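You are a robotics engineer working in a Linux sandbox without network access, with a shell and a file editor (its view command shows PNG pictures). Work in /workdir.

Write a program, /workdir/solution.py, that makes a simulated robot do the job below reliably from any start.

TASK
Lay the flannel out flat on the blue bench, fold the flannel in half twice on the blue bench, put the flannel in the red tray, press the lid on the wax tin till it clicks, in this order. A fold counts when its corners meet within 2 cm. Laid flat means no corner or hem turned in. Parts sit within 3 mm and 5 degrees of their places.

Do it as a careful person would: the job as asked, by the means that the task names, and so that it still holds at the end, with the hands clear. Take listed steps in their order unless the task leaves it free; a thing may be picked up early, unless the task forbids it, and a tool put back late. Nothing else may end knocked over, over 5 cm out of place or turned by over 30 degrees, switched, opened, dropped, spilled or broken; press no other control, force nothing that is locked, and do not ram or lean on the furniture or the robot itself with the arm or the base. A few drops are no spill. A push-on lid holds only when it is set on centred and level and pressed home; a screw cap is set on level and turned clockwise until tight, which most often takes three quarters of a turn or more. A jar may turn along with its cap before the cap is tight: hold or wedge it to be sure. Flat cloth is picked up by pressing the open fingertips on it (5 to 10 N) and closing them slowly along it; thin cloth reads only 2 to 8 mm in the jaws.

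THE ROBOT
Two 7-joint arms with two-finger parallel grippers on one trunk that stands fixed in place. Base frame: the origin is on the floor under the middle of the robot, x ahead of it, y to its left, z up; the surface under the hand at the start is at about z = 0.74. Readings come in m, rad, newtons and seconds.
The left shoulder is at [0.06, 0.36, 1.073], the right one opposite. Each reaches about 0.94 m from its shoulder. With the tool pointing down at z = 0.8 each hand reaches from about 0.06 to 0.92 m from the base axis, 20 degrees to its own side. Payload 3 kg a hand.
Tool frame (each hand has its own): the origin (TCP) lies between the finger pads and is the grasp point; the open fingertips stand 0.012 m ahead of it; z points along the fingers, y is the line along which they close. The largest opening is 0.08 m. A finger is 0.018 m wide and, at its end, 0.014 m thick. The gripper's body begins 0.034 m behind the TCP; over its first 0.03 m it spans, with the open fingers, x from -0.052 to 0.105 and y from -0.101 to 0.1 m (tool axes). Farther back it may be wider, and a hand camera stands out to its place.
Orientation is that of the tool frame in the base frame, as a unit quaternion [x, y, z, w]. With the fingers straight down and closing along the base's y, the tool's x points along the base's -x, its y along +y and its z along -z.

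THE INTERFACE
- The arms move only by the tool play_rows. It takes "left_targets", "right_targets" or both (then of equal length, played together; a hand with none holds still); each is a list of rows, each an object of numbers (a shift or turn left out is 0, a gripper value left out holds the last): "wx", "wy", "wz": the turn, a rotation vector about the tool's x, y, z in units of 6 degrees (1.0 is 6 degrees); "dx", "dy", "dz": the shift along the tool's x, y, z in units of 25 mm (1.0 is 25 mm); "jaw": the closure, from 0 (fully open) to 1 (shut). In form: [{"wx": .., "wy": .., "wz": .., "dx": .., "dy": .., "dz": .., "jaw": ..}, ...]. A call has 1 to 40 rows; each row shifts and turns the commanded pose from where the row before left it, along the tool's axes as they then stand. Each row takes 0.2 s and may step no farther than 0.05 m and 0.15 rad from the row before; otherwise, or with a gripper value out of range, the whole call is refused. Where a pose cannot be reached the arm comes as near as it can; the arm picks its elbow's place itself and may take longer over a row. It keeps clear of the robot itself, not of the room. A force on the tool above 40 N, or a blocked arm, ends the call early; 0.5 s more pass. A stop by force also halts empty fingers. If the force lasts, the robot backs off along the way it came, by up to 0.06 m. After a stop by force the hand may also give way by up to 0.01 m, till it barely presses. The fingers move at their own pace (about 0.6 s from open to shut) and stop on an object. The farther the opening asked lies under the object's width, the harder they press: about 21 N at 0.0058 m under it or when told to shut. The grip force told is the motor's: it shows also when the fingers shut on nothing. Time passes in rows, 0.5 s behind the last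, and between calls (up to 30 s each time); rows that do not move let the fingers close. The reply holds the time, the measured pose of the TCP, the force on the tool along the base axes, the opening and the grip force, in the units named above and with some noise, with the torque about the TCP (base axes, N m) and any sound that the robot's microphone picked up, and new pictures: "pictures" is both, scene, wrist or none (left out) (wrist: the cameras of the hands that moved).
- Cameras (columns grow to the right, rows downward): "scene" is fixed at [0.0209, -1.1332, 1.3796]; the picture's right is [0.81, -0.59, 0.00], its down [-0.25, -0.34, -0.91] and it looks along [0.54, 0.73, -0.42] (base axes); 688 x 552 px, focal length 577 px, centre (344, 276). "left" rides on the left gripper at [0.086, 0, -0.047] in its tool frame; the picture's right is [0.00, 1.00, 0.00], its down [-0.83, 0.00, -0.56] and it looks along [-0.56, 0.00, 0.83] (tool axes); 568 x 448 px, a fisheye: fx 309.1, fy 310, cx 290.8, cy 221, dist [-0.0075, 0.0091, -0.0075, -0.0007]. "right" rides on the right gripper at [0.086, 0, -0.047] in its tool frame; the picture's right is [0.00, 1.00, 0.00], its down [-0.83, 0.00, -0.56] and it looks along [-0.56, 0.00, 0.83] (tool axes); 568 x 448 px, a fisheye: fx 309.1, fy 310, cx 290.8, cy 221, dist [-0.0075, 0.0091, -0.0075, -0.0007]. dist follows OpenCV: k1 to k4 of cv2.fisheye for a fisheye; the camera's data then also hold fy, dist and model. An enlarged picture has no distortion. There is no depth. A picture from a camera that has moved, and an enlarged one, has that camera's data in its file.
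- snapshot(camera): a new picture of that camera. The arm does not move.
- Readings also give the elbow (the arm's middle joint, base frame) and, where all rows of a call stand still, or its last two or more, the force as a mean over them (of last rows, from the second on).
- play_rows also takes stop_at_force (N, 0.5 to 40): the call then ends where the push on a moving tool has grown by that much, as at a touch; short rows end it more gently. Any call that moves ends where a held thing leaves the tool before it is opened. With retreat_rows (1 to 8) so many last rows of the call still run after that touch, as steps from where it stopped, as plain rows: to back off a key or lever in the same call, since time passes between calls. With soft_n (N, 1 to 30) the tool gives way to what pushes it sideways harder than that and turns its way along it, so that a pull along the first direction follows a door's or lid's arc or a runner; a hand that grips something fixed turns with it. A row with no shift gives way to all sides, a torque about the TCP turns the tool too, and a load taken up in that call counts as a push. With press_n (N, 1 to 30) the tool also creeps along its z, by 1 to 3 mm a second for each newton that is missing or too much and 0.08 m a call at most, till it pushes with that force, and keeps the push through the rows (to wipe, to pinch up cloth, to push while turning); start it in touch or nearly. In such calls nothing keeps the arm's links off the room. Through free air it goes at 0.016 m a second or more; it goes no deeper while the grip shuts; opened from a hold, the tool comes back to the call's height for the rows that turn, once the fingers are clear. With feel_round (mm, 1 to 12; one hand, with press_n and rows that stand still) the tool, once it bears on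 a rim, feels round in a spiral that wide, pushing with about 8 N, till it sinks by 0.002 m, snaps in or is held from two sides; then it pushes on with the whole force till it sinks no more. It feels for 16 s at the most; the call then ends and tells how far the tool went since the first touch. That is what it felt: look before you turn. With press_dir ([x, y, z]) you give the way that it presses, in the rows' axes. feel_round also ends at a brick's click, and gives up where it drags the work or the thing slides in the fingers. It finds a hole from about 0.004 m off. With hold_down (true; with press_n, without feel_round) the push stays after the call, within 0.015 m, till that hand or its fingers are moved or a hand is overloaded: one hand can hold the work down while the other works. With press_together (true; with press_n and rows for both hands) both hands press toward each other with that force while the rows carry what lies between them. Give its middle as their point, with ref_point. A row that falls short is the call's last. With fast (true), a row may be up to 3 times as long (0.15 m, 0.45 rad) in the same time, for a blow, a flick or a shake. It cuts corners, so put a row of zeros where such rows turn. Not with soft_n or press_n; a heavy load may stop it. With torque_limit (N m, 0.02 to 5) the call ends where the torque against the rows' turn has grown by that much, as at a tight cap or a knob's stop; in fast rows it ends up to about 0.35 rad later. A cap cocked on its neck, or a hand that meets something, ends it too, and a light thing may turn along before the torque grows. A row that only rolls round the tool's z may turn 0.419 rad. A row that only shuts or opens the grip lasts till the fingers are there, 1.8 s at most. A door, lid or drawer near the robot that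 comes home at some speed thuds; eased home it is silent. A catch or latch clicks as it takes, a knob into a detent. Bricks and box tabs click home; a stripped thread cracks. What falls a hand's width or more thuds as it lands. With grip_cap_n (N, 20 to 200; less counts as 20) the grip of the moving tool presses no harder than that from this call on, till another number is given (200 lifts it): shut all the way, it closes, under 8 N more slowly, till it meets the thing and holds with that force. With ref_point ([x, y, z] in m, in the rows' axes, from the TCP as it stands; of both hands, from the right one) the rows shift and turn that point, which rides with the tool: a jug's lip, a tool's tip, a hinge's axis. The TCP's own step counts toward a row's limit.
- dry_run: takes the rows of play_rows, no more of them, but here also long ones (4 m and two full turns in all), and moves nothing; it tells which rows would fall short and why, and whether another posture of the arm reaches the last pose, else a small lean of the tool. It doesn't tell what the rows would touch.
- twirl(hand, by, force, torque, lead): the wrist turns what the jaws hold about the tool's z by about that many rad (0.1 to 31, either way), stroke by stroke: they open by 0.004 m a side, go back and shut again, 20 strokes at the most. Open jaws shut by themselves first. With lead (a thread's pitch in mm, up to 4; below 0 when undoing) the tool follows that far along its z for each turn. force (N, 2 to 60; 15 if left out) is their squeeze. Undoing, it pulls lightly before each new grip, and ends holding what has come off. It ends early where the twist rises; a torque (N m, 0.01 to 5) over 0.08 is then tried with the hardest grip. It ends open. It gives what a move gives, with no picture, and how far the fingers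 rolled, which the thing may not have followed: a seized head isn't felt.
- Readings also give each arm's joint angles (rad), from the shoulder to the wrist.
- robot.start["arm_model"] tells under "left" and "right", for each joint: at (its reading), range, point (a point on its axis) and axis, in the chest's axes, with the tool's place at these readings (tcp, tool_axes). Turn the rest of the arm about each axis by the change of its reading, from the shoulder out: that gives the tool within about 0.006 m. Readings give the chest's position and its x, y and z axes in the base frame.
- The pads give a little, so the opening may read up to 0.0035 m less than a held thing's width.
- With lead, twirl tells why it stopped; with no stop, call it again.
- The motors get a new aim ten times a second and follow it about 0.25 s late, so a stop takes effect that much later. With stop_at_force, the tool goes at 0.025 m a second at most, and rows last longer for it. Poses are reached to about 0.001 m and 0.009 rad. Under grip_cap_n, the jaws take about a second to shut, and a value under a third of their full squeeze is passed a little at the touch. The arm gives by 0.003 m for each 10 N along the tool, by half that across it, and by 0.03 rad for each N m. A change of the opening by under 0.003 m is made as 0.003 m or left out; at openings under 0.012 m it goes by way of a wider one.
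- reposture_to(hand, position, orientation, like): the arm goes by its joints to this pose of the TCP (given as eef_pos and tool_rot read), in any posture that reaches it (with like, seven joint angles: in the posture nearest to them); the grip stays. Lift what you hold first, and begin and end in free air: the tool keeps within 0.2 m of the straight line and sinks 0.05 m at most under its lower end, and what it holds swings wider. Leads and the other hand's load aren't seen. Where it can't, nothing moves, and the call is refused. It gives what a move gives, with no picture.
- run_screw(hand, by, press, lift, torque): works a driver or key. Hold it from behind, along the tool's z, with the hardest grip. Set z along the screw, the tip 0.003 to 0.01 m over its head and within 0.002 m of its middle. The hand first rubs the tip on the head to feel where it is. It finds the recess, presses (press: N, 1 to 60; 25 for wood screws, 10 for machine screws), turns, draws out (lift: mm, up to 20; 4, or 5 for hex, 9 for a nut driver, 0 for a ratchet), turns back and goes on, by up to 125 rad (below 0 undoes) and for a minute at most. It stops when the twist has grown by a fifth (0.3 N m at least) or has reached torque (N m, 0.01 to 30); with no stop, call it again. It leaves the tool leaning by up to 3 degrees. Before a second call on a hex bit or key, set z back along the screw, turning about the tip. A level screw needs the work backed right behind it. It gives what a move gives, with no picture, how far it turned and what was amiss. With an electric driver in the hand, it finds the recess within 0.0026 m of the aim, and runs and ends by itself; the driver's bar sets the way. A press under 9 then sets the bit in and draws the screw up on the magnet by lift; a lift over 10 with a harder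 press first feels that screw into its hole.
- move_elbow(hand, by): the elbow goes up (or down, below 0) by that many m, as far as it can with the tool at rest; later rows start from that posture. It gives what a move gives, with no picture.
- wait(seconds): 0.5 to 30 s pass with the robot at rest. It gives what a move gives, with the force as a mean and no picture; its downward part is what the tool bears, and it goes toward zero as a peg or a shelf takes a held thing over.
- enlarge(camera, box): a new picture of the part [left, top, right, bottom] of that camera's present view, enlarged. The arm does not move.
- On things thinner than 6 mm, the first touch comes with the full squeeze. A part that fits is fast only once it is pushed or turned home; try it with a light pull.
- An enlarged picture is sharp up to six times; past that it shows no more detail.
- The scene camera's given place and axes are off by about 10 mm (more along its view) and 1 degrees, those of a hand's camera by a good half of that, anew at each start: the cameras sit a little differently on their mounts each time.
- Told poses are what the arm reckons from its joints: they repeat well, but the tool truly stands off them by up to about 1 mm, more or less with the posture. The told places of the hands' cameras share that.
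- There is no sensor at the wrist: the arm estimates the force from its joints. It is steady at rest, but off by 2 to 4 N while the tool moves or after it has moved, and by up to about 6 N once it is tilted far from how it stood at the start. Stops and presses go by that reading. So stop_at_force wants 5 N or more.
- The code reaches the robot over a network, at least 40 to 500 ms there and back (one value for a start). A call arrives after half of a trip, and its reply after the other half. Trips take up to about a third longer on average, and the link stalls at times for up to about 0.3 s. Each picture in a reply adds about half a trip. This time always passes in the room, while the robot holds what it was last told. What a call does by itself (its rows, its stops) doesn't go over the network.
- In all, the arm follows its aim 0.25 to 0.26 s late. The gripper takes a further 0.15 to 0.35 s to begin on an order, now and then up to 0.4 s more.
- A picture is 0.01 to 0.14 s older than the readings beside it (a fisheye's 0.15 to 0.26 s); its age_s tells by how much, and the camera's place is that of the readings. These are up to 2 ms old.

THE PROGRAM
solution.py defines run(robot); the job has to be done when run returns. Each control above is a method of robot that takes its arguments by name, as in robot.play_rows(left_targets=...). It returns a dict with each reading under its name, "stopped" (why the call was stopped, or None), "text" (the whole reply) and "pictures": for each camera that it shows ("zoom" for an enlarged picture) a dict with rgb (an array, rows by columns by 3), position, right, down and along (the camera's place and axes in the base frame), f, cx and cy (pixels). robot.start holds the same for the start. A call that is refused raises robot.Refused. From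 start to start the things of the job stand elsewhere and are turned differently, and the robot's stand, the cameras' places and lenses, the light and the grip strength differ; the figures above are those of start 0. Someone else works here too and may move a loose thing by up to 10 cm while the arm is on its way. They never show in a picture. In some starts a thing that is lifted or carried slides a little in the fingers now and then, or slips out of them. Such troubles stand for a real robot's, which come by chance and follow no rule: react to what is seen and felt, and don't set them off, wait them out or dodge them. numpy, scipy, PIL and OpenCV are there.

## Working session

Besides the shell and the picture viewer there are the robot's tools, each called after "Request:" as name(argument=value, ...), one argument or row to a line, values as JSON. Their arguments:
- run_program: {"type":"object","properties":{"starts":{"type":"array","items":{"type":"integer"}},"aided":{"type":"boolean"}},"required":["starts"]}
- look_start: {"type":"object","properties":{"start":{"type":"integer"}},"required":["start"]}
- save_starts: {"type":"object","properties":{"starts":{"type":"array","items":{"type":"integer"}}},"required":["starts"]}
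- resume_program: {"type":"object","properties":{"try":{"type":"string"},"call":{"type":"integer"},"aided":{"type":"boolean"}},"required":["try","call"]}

Start 0 reads:
t: 0.0
left_eef_pos: [0.5847, 0.115, 1.0877]
left_tool_rot: [0.0, 1.0, 0.0, 0.0]
left_contact_force: [0.0, 0.0, 0.0]
left_ft_torque: [0.0, 0.0, 0.0]
left_grip_width: 0.08
left_gripper_force: 0.0
left_joint angles: [0.354, 0.082, 0.086, 1.923, -0.007, 1.136, 0.443]
left_elbow: [0.1589, 0.3159, 1.3809]
right_eef_pos: [0.548, -0.2569, 1.0894]
right_tool_rot: [0.001, 1.0, 0.0, 0.0]
right_contact_force: [0.0, 0.0, 0.0]
right_ft_torque: [0.0, 0.0, 0.0]
right_grip_width: 0.08
right_gripper_force: 0.0
right_joint angles: [0.108, -0.161, 0.094, 2.204, 0.017, 1.098, 0.195]
right_elbow: [0.0891, -0.349, 1.3979]
chest position: [0.0001, 0.0001, 1.0731]
chest axes: [[1.0, 0.0, 0.0], [0.0, 1.0, 0.0], [0.0, 0.0, 1.0]]
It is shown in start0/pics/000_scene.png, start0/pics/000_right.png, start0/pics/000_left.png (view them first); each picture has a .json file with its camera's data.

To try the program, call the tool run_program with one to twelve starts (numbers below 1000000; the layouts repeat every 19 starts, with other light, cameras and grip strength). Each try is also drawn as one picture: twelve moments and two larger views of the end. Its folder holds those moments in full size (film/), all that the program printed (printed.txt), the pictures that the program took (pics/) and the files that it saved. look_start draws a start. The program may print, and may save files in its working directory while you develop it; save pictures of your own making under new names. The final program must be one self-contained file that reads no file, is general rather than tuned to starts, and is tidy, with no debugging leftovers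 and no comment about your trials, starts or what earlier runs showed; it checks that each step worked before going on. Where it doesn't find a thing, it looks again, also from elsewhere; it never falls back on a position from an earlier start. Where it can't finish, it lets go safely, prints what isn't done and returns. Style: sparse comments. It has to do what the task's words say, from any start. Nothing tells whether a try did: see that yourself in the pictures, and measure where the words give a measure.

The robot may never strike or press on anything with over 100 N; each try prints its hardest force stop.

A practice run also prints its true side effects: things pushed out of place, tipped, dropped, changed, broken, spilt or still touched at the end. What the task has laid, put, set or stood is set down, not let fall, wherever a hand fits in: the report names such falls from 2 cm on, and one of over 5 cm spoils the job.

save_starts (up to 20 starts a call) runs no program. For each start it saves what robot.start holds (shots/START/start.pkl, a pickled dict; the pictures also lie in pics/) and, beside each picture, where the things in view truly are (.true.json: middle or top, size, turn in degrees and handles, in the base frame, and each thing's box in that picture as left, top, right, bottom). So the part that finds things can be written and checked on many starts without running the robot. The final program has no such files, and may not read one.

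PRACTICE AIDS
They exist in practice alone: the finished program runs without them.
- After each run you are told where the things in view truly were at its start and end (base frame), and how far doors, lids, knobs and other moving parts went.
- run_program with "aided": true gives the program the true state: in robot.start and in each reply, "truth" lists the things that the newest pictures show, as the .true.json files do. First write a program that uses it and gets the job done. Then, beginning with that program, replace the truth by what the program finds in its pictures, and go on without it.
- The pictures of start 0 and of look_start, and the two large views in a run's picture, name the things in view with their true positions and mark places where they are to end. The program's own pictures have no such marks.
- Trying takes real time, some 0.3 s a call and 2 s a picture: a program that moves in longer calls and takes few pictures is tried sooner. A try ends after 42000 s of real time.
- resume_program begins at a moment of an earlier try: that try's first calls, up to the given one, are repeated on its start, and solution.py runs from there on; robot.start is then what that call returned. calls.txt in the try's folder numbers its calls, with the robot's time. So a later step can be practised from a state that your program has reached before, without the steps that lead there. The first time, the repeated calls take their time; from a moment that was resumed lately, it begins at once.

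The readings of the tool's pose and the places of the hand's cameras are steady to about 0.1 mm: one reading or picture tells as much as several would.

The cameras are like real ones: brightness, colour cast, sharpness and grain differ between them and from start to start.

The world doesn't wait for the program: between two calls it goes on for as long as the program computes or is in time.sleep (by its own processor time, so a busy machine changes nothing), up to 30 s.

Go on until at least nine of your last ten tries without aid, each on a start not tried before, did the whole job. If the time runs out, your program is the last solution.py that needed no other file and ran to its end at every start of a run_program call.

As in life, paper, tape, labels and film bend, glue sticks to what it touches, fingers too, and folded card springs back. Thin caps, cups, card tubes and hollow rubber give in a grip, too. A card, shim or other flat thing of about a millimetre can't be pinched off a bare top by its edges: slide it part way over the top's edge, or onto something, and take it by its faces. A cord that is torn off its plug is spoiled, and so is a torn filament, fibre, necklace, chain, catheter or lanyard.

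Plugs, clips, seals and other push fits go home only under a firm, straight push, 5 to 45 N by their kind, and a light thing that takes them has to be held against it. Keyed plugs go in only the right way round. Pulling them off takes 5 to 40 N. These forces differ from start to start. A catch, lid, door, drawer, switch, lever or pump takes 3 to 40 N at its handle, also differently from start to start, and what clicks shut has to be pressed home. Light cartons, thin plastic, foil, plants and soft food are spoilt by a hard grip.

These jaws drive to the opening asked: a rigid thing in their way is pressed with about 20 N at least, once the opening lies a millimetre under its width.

```bash
cd /workdir; ls -laR . | head -50; cat start0/pics/*.json; nproc; free -g; python3 -V; pip list 2>/dev/null
```

```text
.:
total 16
drwxr-xr-x  4 agent agent 4096 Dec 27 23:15 .
drwxr-xr-x 22 root  root  4096 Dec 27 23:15 ..
drwxr-xr-x  2 agent agent 4096 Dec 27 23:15 pics
drwxr-xr-x  3 agent agent 4096 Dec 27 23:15 start0

./pics:
total 8
drwxr-xr-x 2 agent agent 4096 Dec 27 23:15 .
drwxr-xr-x 4 agent agent 4096 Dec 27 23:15 ..

./start0:
total 12
drwxr-xr-x 3 agent agent 4096 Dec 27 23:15 .
drwxr-xr-x 4 agent agent 4096 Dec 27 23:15 ..
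drwxr-xr-x 2 agent agent 4096 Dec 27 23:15 pics

./start0/pics:
total 968
drwxr-xr-x 2 agent agent   4096 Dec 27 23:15 .
drwxr-xr-x 3 agent agent   4096 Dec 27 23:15 ..
-rw-r--r-- 1 agent agent    273 Jan  1  1970 000_left.json
-rw-r--r-- 1 agent agent 260542 Jan  1  1970 000_left.png
-rw-r--r-- 1 agent agent    275 Jan  1  1970 000_right.json
-rw-r--r-- 1 agent agent 254207 Jan  1  1970 000_right.png
-rw-r--r-- 1 agent agent    199 Jan  1  1970 000_scene.json
-rw-r--r-- 1 agent agent 448020 Jan  1  1970 000_scene.png
{"position": [0.4993, 0.114, 1.1344], "right": [0.0009, 1.0, 0.0006], "down": [0.8267, -0.0011, 0.5627], "along": [0.5627, -0.0001, -0.8267], "f": 309.1, "cx": 290.8, "cy": 221.0, "fy": 310.0, "dist": [-0.0075, 0.0091, -0.0075, -0.0007], "model": "fisheye", "age_s": 0.227}{"position": [0.4624, -0.2573, 1.1362], "right": [0.0024, 1.0, 0.0009], "down": [0.8269, -0.0024, 0.5624], "along": [0.5624, -0.0007, -0.8269], "f": 309.1, "cx": 290.8, "cy": 221.0, "fy": 310.0, "dist": [-0.0075, 0.0091, -0.0075, -0.0007], "model": "fisheye", "age_s": 0.221}{"position": [0.0209, -1.1332, 1.3796], "right": [0.8051, -0.5932, 0.0], "down": [-0.2475, -0.3359, -0.9088], "along": [0.5391, 0.7317, -0.4172], "f": 577.4, "cx": 344.0, "cy": 276.0, "age_s": 0.086}2
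               total        used        free      shared  buff/cache   available
Mem:               3           0           3           0           0           3
Swap:              0           0           0
Python 3.13.15
```

View /workdir/start0/pics/000_scene.png

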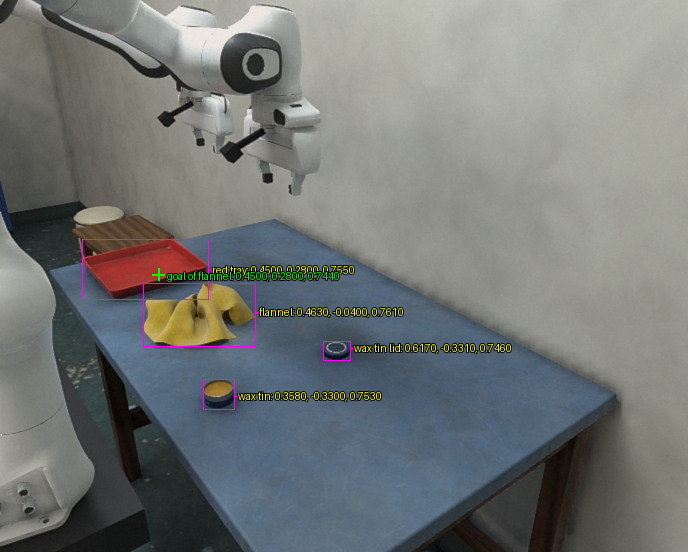

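View /workdir/start0/pics/000_right.png

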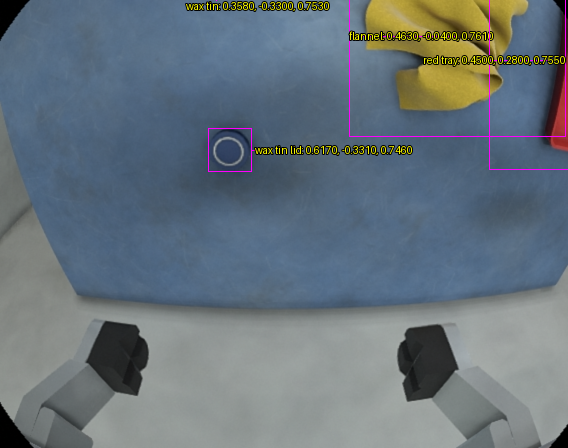

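View /workdir/start0/pics/000_left.png

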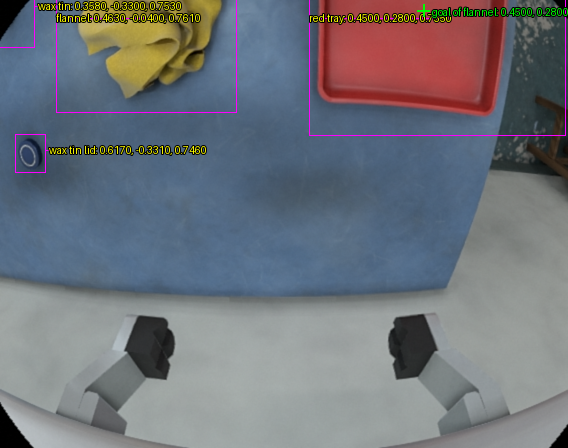

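Request:
save_starts(
  starts=[0,1,2,3,4,5,6,7,8,9,10,11,12,13,14,15,16,17,18,19],
)

```text
shots/0: start.pkl, pics/000_scene.true.json, pics/000_right.true.json, pics/000_left.true.json
shots/1: start.pkl, pics/000_scene.true.json, pics/000_right.true.json, pics/000_left.true.json
shots/2: start.pkl, pics/000_scene.true.json, pics/000_right.true.json, pics/000_left.true.json
shots/3: start.pkl, pics/000_scene.true.json, pics/000_right.true.json, pics/000_left.true.json
shots/4: start.pkl, pics/000_scene.true.json, pics/000_right.true.json, pics/000_left.true.json
shots/5: start.pkl, pics/000_scene.true.json, pics/000_right.true.json, pics/000_left.true.json
shots/6: start.pkl, pics/000_scene.true.json, pics/000_right.true.json, pics/000_left.true.json
shots/7: start.pkl, pics/000_scene.true.json, pics/000_right.true.json, pics/000_left.true.json
shots/8: start.pkl, pics/000_scene.true.json, pics/000_right.true.json, pics/000_left.true.json
shots/9: start.pkl, pics/000_scene.true.json, pics/000_right.true.json, pics/000_left.true.json
shots/10: start.pkl, pics/000_scene.true.json, pics/000_right.true.json, pics/000_left.true.json
shots/11: start.pkl, pics/000_scene.true.json, pics/000_right.true.json, pics/000_left.true.json
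shots/12: start.pkl, pics/000_scene.true.json, pics/000_right.true.json, pics/000_left.true.json
shots/13: start.pkl, pics/000_scene.true.json, pics/000_right.true.json, pics/000_left.true.json
shots/14: start.pkl, pics/000_scene.true.json, pics/000_right.true.json, pics/000_left.true.json
shots/15: start.pkl, pics/000_scene.true.json, pics/000_right.true.json, pics/000_left.true.json
shots/16: start.pkl, pics/000_scene.true.json, pics/000_right.true.json, pics/000_left.true.json
shots/17: start.pkl, pics/000_scene.true.json, pics/000_right.true.json, pics/000_left.true.json
shots/18: start.pkl, pics/000_scene.true.json, pics/000_right.true.json, pics/000_left.true.json
shots/19: start.pkl, pics/000_scene.true.json, pics/000_right.true.json, pics/000_left.true.json
```

```bash
cd /workdir; ls shots/0 shots/0/pics; cat shots/0/pics/000_scene.true.json; python3 -c "
import pickle
d=pickle.load(open('shots/0/start.pkl','rb'))
for k,v in d.items():
    if k=='pictures':
        for c,p in v.items(): print(c,{a:(b if a!='rgb' else b.shape) for a,b in p.items()})
    else: print(k,repr(v))
"
python3 -c "import cv2,scipy,numpy,PIL;print(cv2.__version__,scipy.__version__,numpy.__version__,PIL.__version__)"; python3 -c "import matplotlib"; python3 -c "import mujoco"; python3 -c "import torch"; which gcc g++ cc
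```

```text
shots/0:
pics
start.pkl

shots/0/pics:
000_left.json
000_left.png
000_left.true.json
000_right.json
000_right.png
000_right.true.json
000_scene.json
000_scene.png
000_scene.true.json
{"time_s": 0.0, "things": [{"name": "flannel", "centre": [0.463, -0.04, 0.761], "corners": [[0.338, -0.085, 0.747], [0.484, -0.158, 0.741], [0.534, 0.001, 0.756], [0.372, 0.055, 0.774]], "top_z": 0.807, "own_corners": [[0.476, -0.032, 0.741], [0.558, -0.106, 0.741], [0.484, -0.158, 0.741], [0.381, 0.051, 0.742]], "lies_open": 0.31, "box": [143, 283, 255, 346]}, {"name": "blue bench", "top": [0.597, -0.15, 0.74], "size": [1.18, 0.675], "yaw": -90.0}, {"name": "red tray", "top": [0.45, 0.28, 0.744], "size": [0.231, 0.231], "yaw": -90.0}, {"name": "wax tin", "centre": [0.358, -0.33, 0.753], "size": [0.052, 0.052, 0.027], "yaw": -133.0, "tilt": 0, "foot_top_z": [0.74, 0.767], "box": [203, 379, 234, 409]}, {"name": "wax tin lid", "centre": [0.617, -0.331, 0.746], "size": [0.056, 0.056, 0.012], "yaw": -179.0, "tilt": 0, "foot_top_z": [0.74, 0.752], "box": [323, 341, 350, 360]}, {"name": "red tray", "centre": [0.45, 0.28, 0.755], "size": [0.245, 0.245, 0.03], "yaw": -90.0, "tilt": 0, "foot_top_z": [0.74, 0.77], "box": [82, 239, 208, 299]}]}stopped None
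text 't: 0.0\nleft_eef_pos: [0.5847, 0.115, 1.0877]\nleft_tool_rot: [0.0, 1.0, 0.0, 0.0]\nleft_contact_force: [0.0, 0.0, 0.0]\nleft_ft_torque: [0.0, 0.0, 0.0]\nleft_grip_width: 0.08\nleft_gripper_force: 0.0\nleft_joint angles: [0.354, 0.082, 0.086, 1.923, -0.007, 1.136, 0.443]\nleft_elbow: [0.1589, 0.3159, 1.3809]\nright_eef_pos: [0.548, -0.2569, 1.0894]\nright_tool_rot: [0.001, 1.0, 0.0, 0.0]\nright_contact_force: [0.0, 0.0, 0.0]\nright_ft_torque: [0.0, 0.0, 0.0]\nright_grip_width: 0.08\nright_gripper_force: 0.0\nright_joint angles: [0.108, -0.161, 0.094, 2.204, 0.017, 1.098, 0.195]\nright_elbow: [0.0891, -0.349, 1.3979]\nchest position: [0.0001, 0.0001, 1.0731]\nchest axes: [[1.0, 0.0, 0.0], [0.0, 1.0, 0.0], [0.0, 0.0, 1.0]]'
t 0.0
left_eef_pos [0.5847, 0.115, 1.0877]
left_tool_rot [0.0, 1.0, 0.0, 0.0]
left_contact_force [0.0, 0.0, 0.0]
left_ft_torque [0.0, 0.0, 0.0]
left_grip_width 0.08
left_gripper_force 0.0
left_joint angles [0.354, 0.082, 0.086, 1.923, -0.007, 1.136, 0.443]
left_elbow [0.1589, 0.3159, 1.3809]
right_eef_pos [0.548, -0.2569, 1.0894]
right_tool_rot [0.001, 1.0, 0.0, 0.0]
right_contact_force [0.0, 0.0, 0.0]
right_ft_torque [0.0, 0.0, 0.0]
right_grip_width 0.08
right_gripper_force 0.0
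right_joint angles [0.108, -0.161, 0.094, 2.204, 0.017, 1.098, 0.195]
right_elbow [0.0891, -0.349, 1.3979]
chest position [0.0001, 0.0001, 1.0731]
chest axes [[1.0, 0.0, 0.0], [0.0, 1.0, 0.0], [0.0, 0.0, 1.0]]
scene {'position': array([ 0.0209, -1.1332,  1.3796]), 'right': array([ 0.8051, -0.5932,  0.    ]), 'down': array([-0.2475, -0.3359, -0.9088]), 'along': array([ 0.5391,  0.7317, -0.4172]), 'f': 577.4, 'cx': 344.0, 'cy': 276.0, 'age_s': 0.086, 'rgb': (552, 688, 3)}
right {'position': array([ 0.4624, -0.2573,  1.1362]), 'right': array([2.4e-03, 1.0e+00, 9.0e-04]), 'down': array([ 0.8269, -0.0024,  0.5624]), 'along': array([ 5.624e-01, -7.000e-04, -8.269e-01]), 'f': 309.1, 'cx': 290.8, 'cy': 221.0, 'fy': 310.0, 'dist': array([-0.0075,  0.0091, -0.0075, -0.0007]), 'model': 'fisheye', 'age_s': 0.221, 'rgb': (448, 568, 3)}
left {'position': array([0.4993, 0.114 , 1.1344]), 'right': array([9.e-04, 1.e+00, 6.e-04]), 'down': array([ 0.8267, -0.0011,  0.5627]), 'along': array([ 5.627e-01, -1.000e-04, -8.267e-01]), 'f': 309.1, 'cx': 290.8, 'cy': 221.0, 'fy': 310.0, 'dist': array([-0.0075,  0.0091, -0.0075, -0.0007]), 'model': 'fisheye', 'age_s': 0.227, 'rgb': (448, 568, 3)}
arm_model {'left': {'at': [0.35378, 0.08151, 0.0857, 1.92335, -0.00768, 1.13691, 0.44296], 'range': [[-2.86234, 2.86234], [-1.72788, 1.72788], [-2.86234, 2.86234], [0.10472, 3.03687], [-2.86234, 2.86234], [-0.57596, 3.12414], [-3.64774, 2.07694]], 'point': [[0.06, 0.36, 0.0], [0.06, 0.36, 0.0], [0.0841, 0.3511, 0.315], [0.1585, 0.3161, 0.3083], [0.5051, 0.1527, 0.2218], [0.5051, 0.1527, 0.2218], [0.5846, 0.115, 0.1148]], 'axis': [[0.0, 0.0, -1.0], [0.3464, 0.9381, 0.0], [-0.0764, 0.0282, -0.9967], [0.4251, 0.9051, -0.007], [-0.8201, 0.3884, 0.4202], [0.4281, 0.9038, 0.0], [-0.0002, 0.0001, 1.0]], 'slides':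 [False, False, False, False, False, False, False], 'tcp': [0.5846, 0.115, 0.0148], 'tool_axes': [[-1.0, -0.0006, -0.0002], [-0.0006, 1.0, -0.0001], [0.0002, -0.0001, -1.0]]}, 'right': {'at': [0.10856, -0.16109, 0.09512, 2.20418, 0.0171, 1.09781, 0.19565], 'range': [[-2.86234, 2.86234], [-1.72788, 1.72788], [-2.86234, 2.86234], [0.10472, 3.03687], [-2.86234, 2.86234], [-0.57596, 3.12414], [-3.64774, 2.07694]], 'point': [[0.06, -0.36, 0.0], [0.06, -0.36, 0.0], [0.0096, -0.3655, 0.3119], [0.0894, -0.3489, 0.3251], [0.4613, -0.2741, 0.2236], [0.4613, -0.2741, 0.2236], [0.5477, -0.2571, 0.1166]], 'axis': [[0.0, 0.0, 1.0], [-0.1084, 0.9941, 0.0], [-0.1594, -0.0174, 0.9871], [-0.2011, 0.9795, -0.0152], [0.8734, 0.1722, -0.4555], [-0.1935, 0.9811, -0.0001], [0.0002, 0.0, -1.0]], 'slides': [False, False, False, False, False, False, False], 'tcp': [0.5477, -0.2571, 0.0166], 'tool_axes': [[-1.0, 0.001, -0.0002], [0.001, 1.0, 0.0], [0.0002, 0.0, -1.0]]}}
4.12.0 1.16.1 2.3.5 12.3.0Traceback (most recent call last):
  File "<string>", line 1, in <module>
    import matplotlib
ModuleNotFoundError: No module named 'matplotlib'
Traceback (most recent call last):
  File "<string>", line 1, in <module>
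    import torch
ModuleNotFoundError: No module named 'torch'
which: no gcc in (/usr/local/sbin:/usr/local/bin:/usr/sbin:/usr/bin:/sbin:/bin)
which: no g++ in (/usr/local/sbin:/usr/local/bin:/usr/sbin:/usr/bin:/sbin:/bin)
which: no cc in (/usr/local/sbin:/usr/local/bin:/usr/sbin:/usr/bin:/sbin:/bin)
```

```bash
cd /workdir; mkdir -p tmp; cat > mont.py <<'E'
import cv2,numpy as np,sys
def mont(ims,cols,w=None,labels=None):
    out=[]
    for i,im in enumerate(ims):
        if isinstance(im,str): im=cv2.imread(im)
        if w: im=cv2.resize(im,(w,int(im.shape[0]*w/im.shape[1])),interpolation=cv2.INTER_AREA if w<im.shape[1] else cv2.INTER_CUBIC)
        im=im.copy()
        cv2.putText(im,str(labels[i] if labels else i),(4,16),0,0.55,(255,255,255),2);cv2.putText(im,str(labels[i] if labels else i),(4,16),0,0.55,(0,0,0),1)
        out.append(im)
    H=max(i.shape[0] for i in out);W=max(i.shape[1] for i in out)
    rows=(len(out)+cols-1)//cols
    M=np.zeros((H*rows,W*cols,3),np.uint8)
    for i,im in enumerate(out):
        M[i//cols*H:i//cols*H+im.shape[0],i%cols*W:i%cols*W+im.shape[1]]=im
    return M
if __name__=='__main__':
    import os
    cv2.imwrite(sys.argv[1],mont(sys.argv[4:],int(sys.argv[2]),int(sys.argv[3]),[os.path.basename(a)[:-4] for a in sys.argv[4:]]))
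E
python3 -c "
from mont import *
ims=[cv2.imread(f'shots/{i}/pics/000_scene.png') for i in range(20)]
cv2.imwrite('tmp/m.png',mont(ims,5,400))
"
python3 -c "
import json,pickle
for i in range(20):
    t=json.load(open(f'shots/{i}/pics/000_scene.true.json'))
    d=pickle.load(open(f'shots/{i}/start.pkl','rb'))
    print(i,d['left_eef_pos'],d['right_eef_pos'],d['pictures']['scene']['position'])
    for o in (t if isinstance(t,list) else t.get('things',t)): print('   ',{k:v for k,v in o.items() if k!='box'})
" | head -120
```

```text
0 [0.5847, 0.115, 1.0877] [0.548, -0.2569, 1.0894] [ 0.0209 -1.1332  1.3796]
    {'name': 'flannel', 'centre': [0.463, -0.04, 0.761], 'corners': [[0.338, -0.085, 0.747], [0.484, -0.158, 0.741], [0.534, 0.001, 0.756], [0.372, 0.055, 0.774]], 'top_z': 0.807, 'own_corners': [[0.476, -0.032, 0.741], [0.558, -0.106, 0.741], [0.484, -0.158, 0.741], [0.381, 0.051, 0.742]], 'lies_open': 0.31}
    {'name': 'blue bench', 'top': [0.597, -0.15, 0.74], 'size': [1.18, 0.675], 'yaw': -90.0}
    {'name': 'red tray', 'top': [0.45, 0.28, 0.744], 'size': [0.231, 0.231], 'yaw': -90.0}
    {'name': 'wax tin', 'centre': [0.358, -0.33, 0.753], 'size': [0.052, 0.052, 0.027], 'yaw': -133.0, 'tilt': 0, 'foot_top_z': [0.74, 0.767]}
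    {'name': 'wax tin lid', 'centre': [0.617, -0.331, 0.746], 'size': [0.056, 0.056, 0.012], 'yaw': -179.0, 'tilt': 0, 'foot_top_z': [0.74, 0.752]}
    {'name': 'red tray', 'centre': [0.45, 0.28, 0.755], 'size': [0.245, 0.245, 0.03], 'yaw': -90.0, 'tilt': 0, 'foot_top_z': [0.74, 0.77]}
1 [0.5722, 0.1718, 1.0369] [0.4886, -0.3865, 0.9858] [0.0095 0.768  1.2609]
    {'name': 'flannel', 'centre': [0.579, -0.124, 0.76], 'corners': [[0.45, -0.126, 0.751], [0.626, -0.227, 0.741], [0.658, -0.112, 0.751], [0.504, 0.028, 0.741]], 'top_z': 0.801, 'own_corners': [[0.592, -0.132, 0.741], [0.626, -0.227, 0.741], [0.56, -0.239, 0.741], [0.504, 0.028, 0.741]], 'lies_open': 0.33}
    {'name': 'blue bench', 'top': [0.698, -0.2, 0.74], 'size': [1.18, 0.675], 'yaw': -90.0}
    {'name': 'red tray', 'top': [0.55, 0.23, 0.744], 'size': [0.231, 0.231], 'yaw': -90.0}
    {'name': 'wax tin', 'centre': [0.432, -0.412, 0.753], 'size': [0.052, 0.052, 0.027], 'yaw': 103.0, 'tilt': 0, 'foot_top_z': [0.74, 0.767]}
    {'name': 'wax tin lid', 'centre': [0.542, -0.353, 0.746], 'size': [0.056, 0.056, 0.012], 'yaw': -97.0, 'tilt': 0, 'foot_top_z': [0.74, 0.752]}
    {'name': 'red tray', 'centre': [0.55, 0.23, 0.755], 'size': [0.245, 0.245, 0.03], 'yaw': -90.0, 'tilt': 0, 'foot_top_z': [0.74, 0.77]}
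2 [0.5816, 0.1137, 1.0924] [0.4837, -0.2721, 1.0539] [-0.0201  1.108   1.4879]
    {'name': 'flannel', 'centre': [0.48, -0.119, 0.761], 'corners': [[0.334, -0.099, 0.741], [0.463, -0.233, 0.742], [0.604, -0.145, 0.741], [0.515, -0.043, 0.751]], 'top_z': 0.804, 'own_corners': [[0.504, -0.107, 0.741], [0.604, -0.145, 0.741], [0.503, -0.225, 0.741], [0.367, -0.09, 0.741]], 'lies_open': 0.3}
    {'name': 'blue bench', 'top': [0.648, -0.2, 0.74], 'size': [1.18, 0.675], 'yaw': -90.0}
    {'name': 'red tray', 'top': [0.5, 0.23, 0.744], 'size': [0.231, 0.231], 'yaw': -90.0}
    {'name': 'wax tin', 'centre': [0.388, -0.311, 0.753], 'size': [0.052, 0.052, 0.027], 'yaw': 172.0, 'tilt': 0, 'foot_top_z': [0.74, 0.767]}
    {'name': 'wax tin lid', 'centre': [0.512, -0.31, 0.746], 'size': [0.056, 0.056, 0.012], 'yaw': -14.0, 'tilt': 0, 'foot_top_z': [0.74, 0.752]}
    {'name': 'red tray', 'centre': [0.5, 0.23, 0.755], 'size': [0.245, 0.245, 0.03], 'yaw': -90.0, 'tilt': 0, 'foot_top_z': [0.74, 0.77]}
3 [0.4813, 0.0634, 1.0037] [0.2846, -0.7144, 0.9927] [0.6941 0.8997 1.2106]
    {'name': 'flannel', 'centre': [0.6, -0.114, 0.759], 'corners': [[0.496, -0.071, 0.741], [0.561, -0.223, 0.753], [0.656, -0.209, 0.741], [0.615, -0.028, 0.758]], 'top_z': 0.798, 'own_corners': [[0.605, -0.126, 0.743], [0.656, -0.209, 0.741], [0.565, -0.215, 0.741], [0.559, -0.031, 0.741]], 'lies_open': 0.27}
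    {'name': 'blue bench', 'top': [0.748, -0.25, 0.74], 'size': [1.18, 0.675], 'yaw': -90.0}
    {'name': 'red tray', 'top': [0.6, 0.18, 0.744], 'size': [0.231, 0.231], 'yaw': -90.0}
    {'name': 'wax tin', 'centre': [0.599, -0.466, 0.753], 'size': [0.052, 0.052, 0.027], 'yaw': -139.0, 'tilt': 0, 'foot_top_z': [0.74, 0.767]}
    {'name': 'wax tin lid', 'centre': [0.77, -0.459, 0.746], 'size': [0.056, 0.056, 0.012], 'yaw': 63.0, 'tilt': 0, 'foot_top_z': [0.74, 0.752]}
    {'name': 'red tray', 'centre': [0.6, 0.18, 0.755], 'size': [0.245, 0.245, 0.03], 'yaw': -90.0, 'tilt': 0, 'foot_top_z': [0.74, 0.77]}
4 [0.6199, 0.1471, 1.044] [0.5053, -0.4087, 1.0134] [0.376  0.9457 1.2015]
    {'name': 'flannel', 'centre': [0.476, -0.074, 0.761], 'corners': [[0.361, -0.032, 0.754], [0.527, -0.182, 0.756], [0.554, -0.107, 0.744], [0.43, 0.077, 0.741]], 'top_z': 0.803, 'own_corners': [[0.494, -0.081, 0.741], [0.528, -0.174, 0.741], [0.436, -0.155, 0.741], [0.43, 0.077, 0.741]], 'lies_open': 0.29}
    {'name': 'blue bench', 'top': [0.598, -0.2, 0.74], 'size': [1.18, 0.675], 'yaw': -90.0}
    {'name': 'red tray', 'top': [0.45, 0.23, 0.744], 'size': [0.231, 0.231], 'yaw': -90.0}
    {'name': 'wax tin', 'centre': [0.423, -0.297, 0.753], 'size': [0.052, 0.052, 0.027], 'yaw': 60.0, 'tilt': 0, 'foot_top_z': [0.74, 0.767]}
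    {'name': 'wax tin lid', 'centre': [0.408, -0.439, 0.746], 'size': [0.056, 0.056, 0.012], 'yaw': 87.0, 'tilt': 0, 'foot_top_z': [0.74, 0.752]}
    {'name': 'red tray', 'centre': [0.45, 0.23, 0.755], 'size': [0.245, 0.245, 0.03], 'yaw': -90.0, 'tilt': 0, 'foot_top_z': [0.74, 0.77]}
5 [0.6268, 0.1057, 1.0579] [0.4844, -0.3796, 0.9956] [0.6972 1.2605 1.3791]
    {'name': 'flannel', 'centre': [0.495, -0.135, 0.761], 'corners': [[0.376, -0.124, 0.741], [0.45, -0.241, 0.747], [0.573, -0.15, 0.748], [0.453, -0.002, 0.741]], 'top_z': 0.802, 'own_corners': [[0.512, -0.131, 0.741], [0.562, -0.225, 0.741], [0.474, -0.222, 0.741], [0.453, -0.002, 0.741]], 'lies_open': 0.3}
    {'name': 'blue bench', 'top': [0.648, -0.2, 0.74], 'size': [1.18, 0.675], 'yaw': -90.0}
    {'name': 'red tray', 'top': [0.5, 0.23, 0.744], 'size': [0.231, 0.231], 'yaw': -90.0}
    {'name': 'wax tin', 'centre': [0.737, -0.397, 0.753], 'size': [0.052, 0.052, 0.027], 'yaw': -123.0, 'tilt': 0, 'foot_top_z': [0.74, 0.767]}
    {'name': 'wax tin lid', 'centre': [0.394, -0.346, 0.746], 'size': [0.056, 0.056, 0.012], 'yaw': -158.0, 'tilt': 0, 'foot_top_z': [0.74, 0.752]}
    {'name': 'red tray', 'centre': [0.5, 0.23, 0.755], 'size': [0.245, 0.245, 0.03], 'yaw': -90.0, 'tilt': 0, 'foot_top_z': [0.74, 0.77]}
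6 [0.6459, 0.1606, 1.0345] [0.4403, -0.316, 0.9907] [0.6895 0.9443 1.2257]
    {'name': 'flannel', 'centre': [0.628, -0.106, 0.76], 'corners': [[0.501, -0.133, 0.747], [0.734, -0.163, 0.741], [0.7, -0.066, 0.747], [0.507, -0.005, 0.741]], 'top_z': 0.8, 'own_corners': [[0.645, -0.104, 0.741], [0.734, -0.163, 0.741], [0.63, -0.21, 0.741], [0.507, -0.005, 0.741]], 'lies_open': 0.31}
    {'name': 'blue bench', 'top': [0.698, -0.2, 0.74], 'size': [1.18, 0.675], 'yaw': -90.0}
    {'name': 'red tray', 'top': [0.55, 0.23, 0.744], 'size': [0.231, 0.231], 'yaw': -90.0}
    {'name': 'wax tin', 'centre': [0.466, -0.47, 0.753], 'size': [0.052, 0.052, 0.027], 'yaw': -142.0, 'tilt': 0, 'foot_top_z': [0.74, 0.767]}
    {'name': 'wax tin lid', 'centre': [0.48, -0.277, 0.746], 'size': [0.056, 0.056, 0.012], 'yaw': -146.0, 'tilt': 0, 'foot_top_z': [0.74, 0.752]}
    {'name': 'red tray', 'centre': [0.55, 0.23, 0.755], 'size': [0.245, 0.245, 0.03], 'yaw': -90.0, 'tilt': 0, 'foot_top_z': [0.74, 0.77]}
7 [0.4825, 0.0512, 1.0332] [0.5352, -0.3969, 1.0047] [0.0818 0.8549 1.18  ]
    {'name': 'flannel', 'centre': [0.502, -0.189, 0.758], 'corners': [[0.415, -0.116, 0.741], [0.405, -0.24, 0.759], [0.604, -0.251, 0.743], [0.56, -0.144, 0.746]], 'top_z': 0.794, 'own_corners': [[0.524, -0.193, 0.741], [0.604, -0.251, 0.743], [0.512, -0.291, 0.741], [0.416, -0.132, 0.741]], 'lies_open': 0.27}
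    {'name': 'blue bench', 'top': [0.648, -0.2, 0.74], 'size': [1.18, 0.675], 'yaw': -90.0}
    {'name': 'red tray', 'top': [0.5, 0.23, 0.744], 'size': [0.231, 0.231], 'yaw': -90.0}
    {'name': 'wax tin', 'centre': [0.474, -0.463, 0.753], 'size': [0.052, 0.052, 0.027], 'yaw': -138.0, 'tilt': 0, 'foot_top_z': [0.74, 0.767]}
    {'name': 'wax tin lid', 'centre': [0.661, -0.418, 0.746], 'size': [0.056, 0.056, 0.012], 'yaw': -74.0, 'tilt': 0, 'foot_top_z': [0.74, 0.752]}
    {'name': 'red tray', 'centre': [0.5, 0.23, 0.755], 'size': [0.245, 0.245, 0.03], 'yaw': -90.0, 'tilt': 0, 'foot_top_z': [0.74, 0.77]}
8 [0.5894, 0.1276, 1.0796] [0.4798, -0.2767, 1.0035] [0.1237 1.2367 1.1765]
    {'name': 'flannel', 'centre': [0.601, -0.099, 0.759], 'corners': [[0.492, -0.024, 0.756], [0.557, -0.208, 0.751], [0.675, -0.198, 0.741], [0.619, -0.017, 0.752]], 'top_z': 0.803, 'own_corners': [[0.611, -0.103, 0.741], [0.675, -0.198, 0.741], [0.549, -0.193, 0.741], [0.548, -0.012, 0.742]], 'lies_open': 0.3}
    {'name': 'blue bench', 'top': [0.698, -0.2, 0.74], 'size': [1.18, 0.675], 'yaw': -90.0}
    {'name': 'red tray', 'top': [0.55, 0.23, 0.744], 'size': [0.231, 0.231], 'yaw': -90.0}
    {'name': 'wax tin', 'centre': [0.444, -0.372, 0.753], 'size': [0.052, 0.052, 0.027], 'yaw': 120.0, 'tilt': 0, 'foot_top_z': [0.74, 0.767]}
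    {'name': 'wax tin lid', 'centre': [0.584, -0.392, 0.746], 'size': [0.056, 0.056, 0.012], 'yaw': 40.0, 'tilt': 0, 'foot_top_z': [0.74, 0.752]}
    {'name': 'red tray', 'centre': [0.55, 0.23, 0.755], 'size': [0.245, 0.245, 0.03], 'yaw': -90.0, 'tilt': 0, 'foot_top_z': [0.74, 0.77]}
9 [0.5793, 0.1137, 1.0462] [0.512, -0.4274, 1.0072] [-0.1957 -1.0344  1.1679]
    {'name': 'flannel', 'centre': [0.549, -0.141, 0.76], 'corners': [[0.451, -0.08, 0.741], [0.499, -0.248, 0.756], [0.617, -0.228, 0.741], [0.523, -0.041, 0.756]], 'top_z': 0.798, 'own_corners': [[0.562, -0.15, 0.741], [0.617, -0.228, 0.741], [0.508, -0.247, 0.741], [0.524, -0.048, 0.741]], 'lies_open': 0.26}
    {'name': 'blue bench', 'top': [0.698, -0.2, 0.74], 'size': [1.18, 0.675], 'yaw': -90.0}
    {'name': 'red tray', 'top': [0.55, 0.23, 0.744], 'size': [0.231, 0.231], 'yaw': -90.0}
    {'name': 'wax tin', 'centre': [0.66, -0.537, 0.753], 'size': [0.052, 0.052, 0.027], 'yaw': -9.0, 'tilt': 0, 'foot_top_z': [0.74, 0.767]}
    {'name': 'wax tin lid', 'centre': [0.49, -0.338, 0.746], 'size': [0.056, 0.056, 0.012], 'yaw': 177.0, 'tilt': 0, 'foot_top_z': [0.74, 0.752]}
    {'name': 'red tray', 'centre': [0.55, 0.23, 0.755], 'size': [0.245, 0.245, 0.03], 'yaw': -90.0, 'tilt': 0, 'foot_top_z': [0.74, 0.77]}
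10 [0.4796, 0.0727, 1.0086] [0.5703, -0.3943, 1.0371] [-0.1257 -1.1102  1.1249]
    {'name': 'flannel', 'centre': [0.509, -0.075, 0.758], 'corners': [[0.381, -0.096, 0.758], [0.531, -0.194, 0.741], [0.589, -0.044, 0.764], [0.388, 0.031, 0.741]], 'top_z': 0.799, 'own_corners': [[0.52, -0.079, 0.741], [0.603, -0.141, 0.741], [0.531, -0.194, 0.741], [0.388, 0.031, 0.741]], 'lies_open': 0.32}
    {'name': 'blue bench', 'top': [0.698, -0.2, 0.74], 'size': [1.18, 0.675], 'yaw': -90.0}
    {'name': 'red tray', 'top': [0.55, 0.23, 0.744], 'size': [0.231, 0.231], 'yaw': -90.0}
    {'name': 'wax tin', 'centre': [0.478, -0.474, 0.753], 'size': [0.052, 0.052, 0.027], 'yaw': 95.0, 'tilt': 0, 'foot_top_z': [0.74, 0.767]}
    {'name': 'wax tin lid', 'centre': [0.632, -0.371, 0.746], 'size': [0.056, 0.056, 0.012], 'yaw': -74.0, 'tilt': 0, 'foot_top_z': [0.74, 0.752]}
    {'name': 'red tray', 'centre': [0.55, 0.23, 0.755], 'size': [0.245, 0.245, 0.03], 'yaw': -90.0, 'tilt': 0, 'foot_top_z': [0.74, 0.77]}
11 [0.6338, 0.1458, 1.0558] [0.4791, -0.3338, 1.0496] [0.4312 0.961  1.0991]
    {'name': 'flannel', 'centre': [0.503, -0.132, 0.761], 'corners': [[0.383, -0.124, 0.753], [0.501, -0.251, 0.741], [0.59, -0.206, 0.741], [0.427, -0.013, 0.764]], 'top_z': 0.803, 'own_corners': [[0.528, -0.137, 0.741], [0.59, -0.206, 0.741], [0.501, -0.251, 0.741], [0.434, -0.018, 0.741]], 'lies_open': 0.3}
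    {'name': 'blue bench', 'top': [0.698, -0.2, 0.74], 'size': [1.18, 0.675], 'yaw': -90.0}
    {'name': 'red tray', 'top': [0.55, 0.23, 0.744], 'size': [0.231, 0.231], 'yaw': -90.0}
    {'name': 'wax tin', 'centre': [0.71, -0.318, 0.753], 'size': [0.052, 0.052, 0.027], 'yaw': 97.0, 'tilt': 0, 'foot_top_z': [0.74, 0.767]}
    {'name': 'wax tin lid', 'centre': [0.695, -0.444, 0.746], 'size': [0.056, 0.056, 0.012], 'yaw': -112.0, 'tilt': 0, 'foot_top_z': [0.74, 0.752]}
    {'name': 'red tray', 'centre': [0.55, 0.23, 0.755], 'size': [0.245, 0.245, 0.03], 'yaw': -90.0, 'tilt': 0, 'foot_top_z': [0.74, 0.77]}
12 [0.6662, 0.1665, 1.0274] [0.5471, -0.4358, 0.9988] [0.207  0.8332 1.3501]
    {'name': 'flannel', 'centre': [0.57, -0.075, 0.76], 'corners': [[0.451, -0.08, 0.747], [0.617, -0.178, 0.741], [0.651, -0.084, 0.746], [0.526, 0.061, 0.756]], 'top_z': 0.8, 'own_corners': [[0.592, -0.073, 0.742], [0.617, -0.178, 0.741], [0.541, -0.155, 0.741], [0.524, 0.058, 0.741]], 'lies_open': 0.3}
    {'name': 'blue bench', 'top': [0.698, -0.2, 0.74], 'size': [1.18, 0.675], 'yaw': -90.0}
    {'name': 'red tray', 'top': [0.55, 0.23, 0.744], 'size': [0.231, 0.231], 'yaw': -90.0}
    {'name': 'wax tin', 'centre': [0.427, -0.401, 0.753], 'size': [0.052, 0.052, 0.027], 'yaw': 91.0, 'tilt': 0, 'foot_top_z': [0.74, 0.767]}
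    {'name': 'wax tin lid', 'centre': [0.706, -0.279, 0.746], 'size': [0.056, 0.056, 0.012], 'yaw': 51.0, 'tilt': 0, 'foot_top_z': [0.74, 0.752]}
    {'name': 'red tray', 'centre': [0.55, 0.23, 0.755], 'size': [0.245, 0.245, 0.03], 'yaw': -90.0, 'tilt': 0, 'foot_top_z': [0.74, 0.77]}
13 [0.4823, 0.0551, 1.0447] [0.4943, -0.4675, 1.035] [0.3834 0.8257 1.1658]
    {'name': 'flannel', 'centre': [0.578, -0.204, 0.761], 'corners': [[0.438, -0.132, 0.741], [0.467, -0.271, 0.76], [0.683, -0.254, 0.741], [0.638, -0.143, 0.759]], 'top_z': 0.809, 'own_corners': [[0.602, -0.215, 0.741], [0.683, -0.254, 0.741], [0.61, -0.3, 0.741], [0.438, -0.132, 0.741]], 'lies_open': 0.33}
    {'name': 'blue bench', 'top': [0.748, -0.3, 0.74], 'size': [1.18, 0.675], 'yaw': -90.0}
    {'name': 'red tray', 'top': [0.6, 0.13, 0.744], 'size': [0.231, 0.231], 'yaw': -90.0}
    {'name': 'wax tin', 'centre': [0.632, -0.435, 0.753], 'size': [0.052, 0.052, 0.027], 'yaw': 69.0, 'tilt': 0, 'foot_top_z': [0.74, 0.767]}
    {'name': 'wax tin lid', 'centre': [0.747, -0.594, 0.746], 'size': [0.056, 0.056, 0.012], 'yaw': -99.0, 'tilt': 0, 'foot_top_z': [0.74, 0.752]}
    {'name': 'red tray', 'centre': [0.6, 0.13, 0.755], 'size': [0.245, 0.245, 0.03], 'yaw': -90.0, 'tilt': 0, 'foot_top_z': [0.74, 0.77]}
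14 [0.4063, 0.0585, 1.0648] [0.429, -0.3694, 1.0836] [ 0.1168 -1.1895  1.4034]
    {'name': 'flannel', 'centre': [0.582, -0.121, 0.758], 'corners': [[0.486, -0.062, 0.742], [0.527, -0.216, 0.749], [0.657, -0.208, 0.744], [0.612, -0.051, 0.748]], 'top_z': 0.795, 'own_corners': [[0.61, -0.129, 0.741], [0.657, -0.208, 0.744], [0.556, -0.22, 0.741], [0.519, -0.07, 0.741]], 'lies_open': 0.24}
    {'name': 'blue bench', 'top': [0.748, -0.25, 0.74], 'size': [1.18, 0.675], 'yaw': -90.0}
    {'name': 'red tray', 'top': [0.6, 0.18, 0.744], 'size': [0.231, 0.231], 'yaw': -90.0}
    {'name': 'wax tin', 'centre': [0.615, -0.327, 0.753], 'size': [0.052, 0.052, 0.027], 'yaw': 140.0, 'tilt': 0, 'foot_top_z': [0.74, 0.767]}
    {'name': 'wax tin lid', 'centre': [0.532, -0.468, 0.746], 'size': [0.056, 0.056, 0.012], 'yaw': 126.0, 'tilt': 0, 'foot_top_z': [0.74, 0.752]}
    {'name': 'red tray', 'centre': [0.6, 0.18, 0.755], 'size': [0.245, 0.245, 0.03], 'yaw': -90.0, 'tilt': 0, 'foot_top_z': [0.74, 0.77]}
15 [0.6693, 0.185, 1.0101] [0.4382, -0.3629, 1.0679] [0.846  0.9257 1.1606]
    {'name': 'flannel', 'centre': [0.553, -0.104, 0.761], 'corners': [[0.437, -0.135, 0.762], [0.639, -0.179, 0.741], [0.626, -0.071, 0.746], [0.449, -0.025, 0.741]], 'top_z': 0.805, 'own_corners': [[0.562, -0.103, 0.741], [0.639, -0.179, 0.741], [0.566, -0.218, 0.741], [0.482, -0.028, 0.741]], 'lies_open': 0.29}
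    {'name': 'blue bench', 'top': [0.648, -0.2, 0.74], 'size': [1.18, 0.675], 'yaw': -90.0}
    {'name': 'red tray', 'top': [0.5, 0.23, 0.744], 'size': [0.231, 0.231], 'yaw': -90.0}
    {'name': 'wax tin', 'centre': [0.621, -0.433, 0.753], 'size': [0.052, 0.052, 0.027], 'yaw': 10.0, 'tilt': 0, 'foot_top_z': [0.74, 0.767]}
    {'name': 'wax tin lid', 'centre': [0.437, -0.407, 0.746], 'size': [0.056, 0.056, 0.012], 'yaw': 22.0, 'tilt': 0, 'foot_top_z': [0.74, 0.752]}
    {'name': 'red tray', 'centre': [0.5, 0.23, 0.755], 'size': [0.245, 0.245, 0.03], 'yaw': -90.0, 'tilt': 0, 'foot_top_z': [0.74, 0.77]}
16 [0.4093, 0.0336, 1.0819] [0.4657, -0.327, 1.091] [0.7816 0.8948 1.1342]
    {'name': 'flannel', 'centre': [0.469, -0.176, 0.761], 'corners': [[0.3, -0.119, 0.741], [0.357, -0.253, 0.756], [0.59, -0.204, 0.741], [0.525, -0.114, 0.76]], 'top_z': 0.799, 'own_corners': [[0.48, -0.16, 0.741], [0.59, -0.204, 0.741], [0.498, -0.27, 0.741], [0.3, -0.119, 0.741]], 'lies_open': 0.33}
    {'name': 'blue bench', 'top': [0.648, -0.25, 0.74], 'size': [1.18, 0.675], 'yaw': -90.0}
    {'name': 'red tray', 'top': [0.5, 0.18, 0.744], 'size': [0.231, 0.231], 'yaw': -90.0}
    {'name': 'wax tin', 'centre': [0.443, -0.4, 0.753], 'size': [0.052, 0.052, 0.027], 'yaw': 161.0, 'tilt': 0, 'foot_top_z': [0.74, 0.767]}
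    {'name': 'wax tin lid', 'centre': [0.553, -0.379, 0.746], 'size': [0.056, 0.056, 0.012], 'yaw': -55.0, 'tilt': 0, 'foot_top_z': [0.74, 0.752]}
    {'name': 'red tray', 'centre': [0.5, 0.18, 0.755], 'size': [0.245, 0.245, 0.03], 'yaw': -90.0, 'tilt': 0, 'foot_top_z': [0.74, 0.77]}
17 [0.5542, 0.1802, 1.0756] [0.4901, -0.2565, 1.0831] [0.4094 0.9878 1.2488]
```

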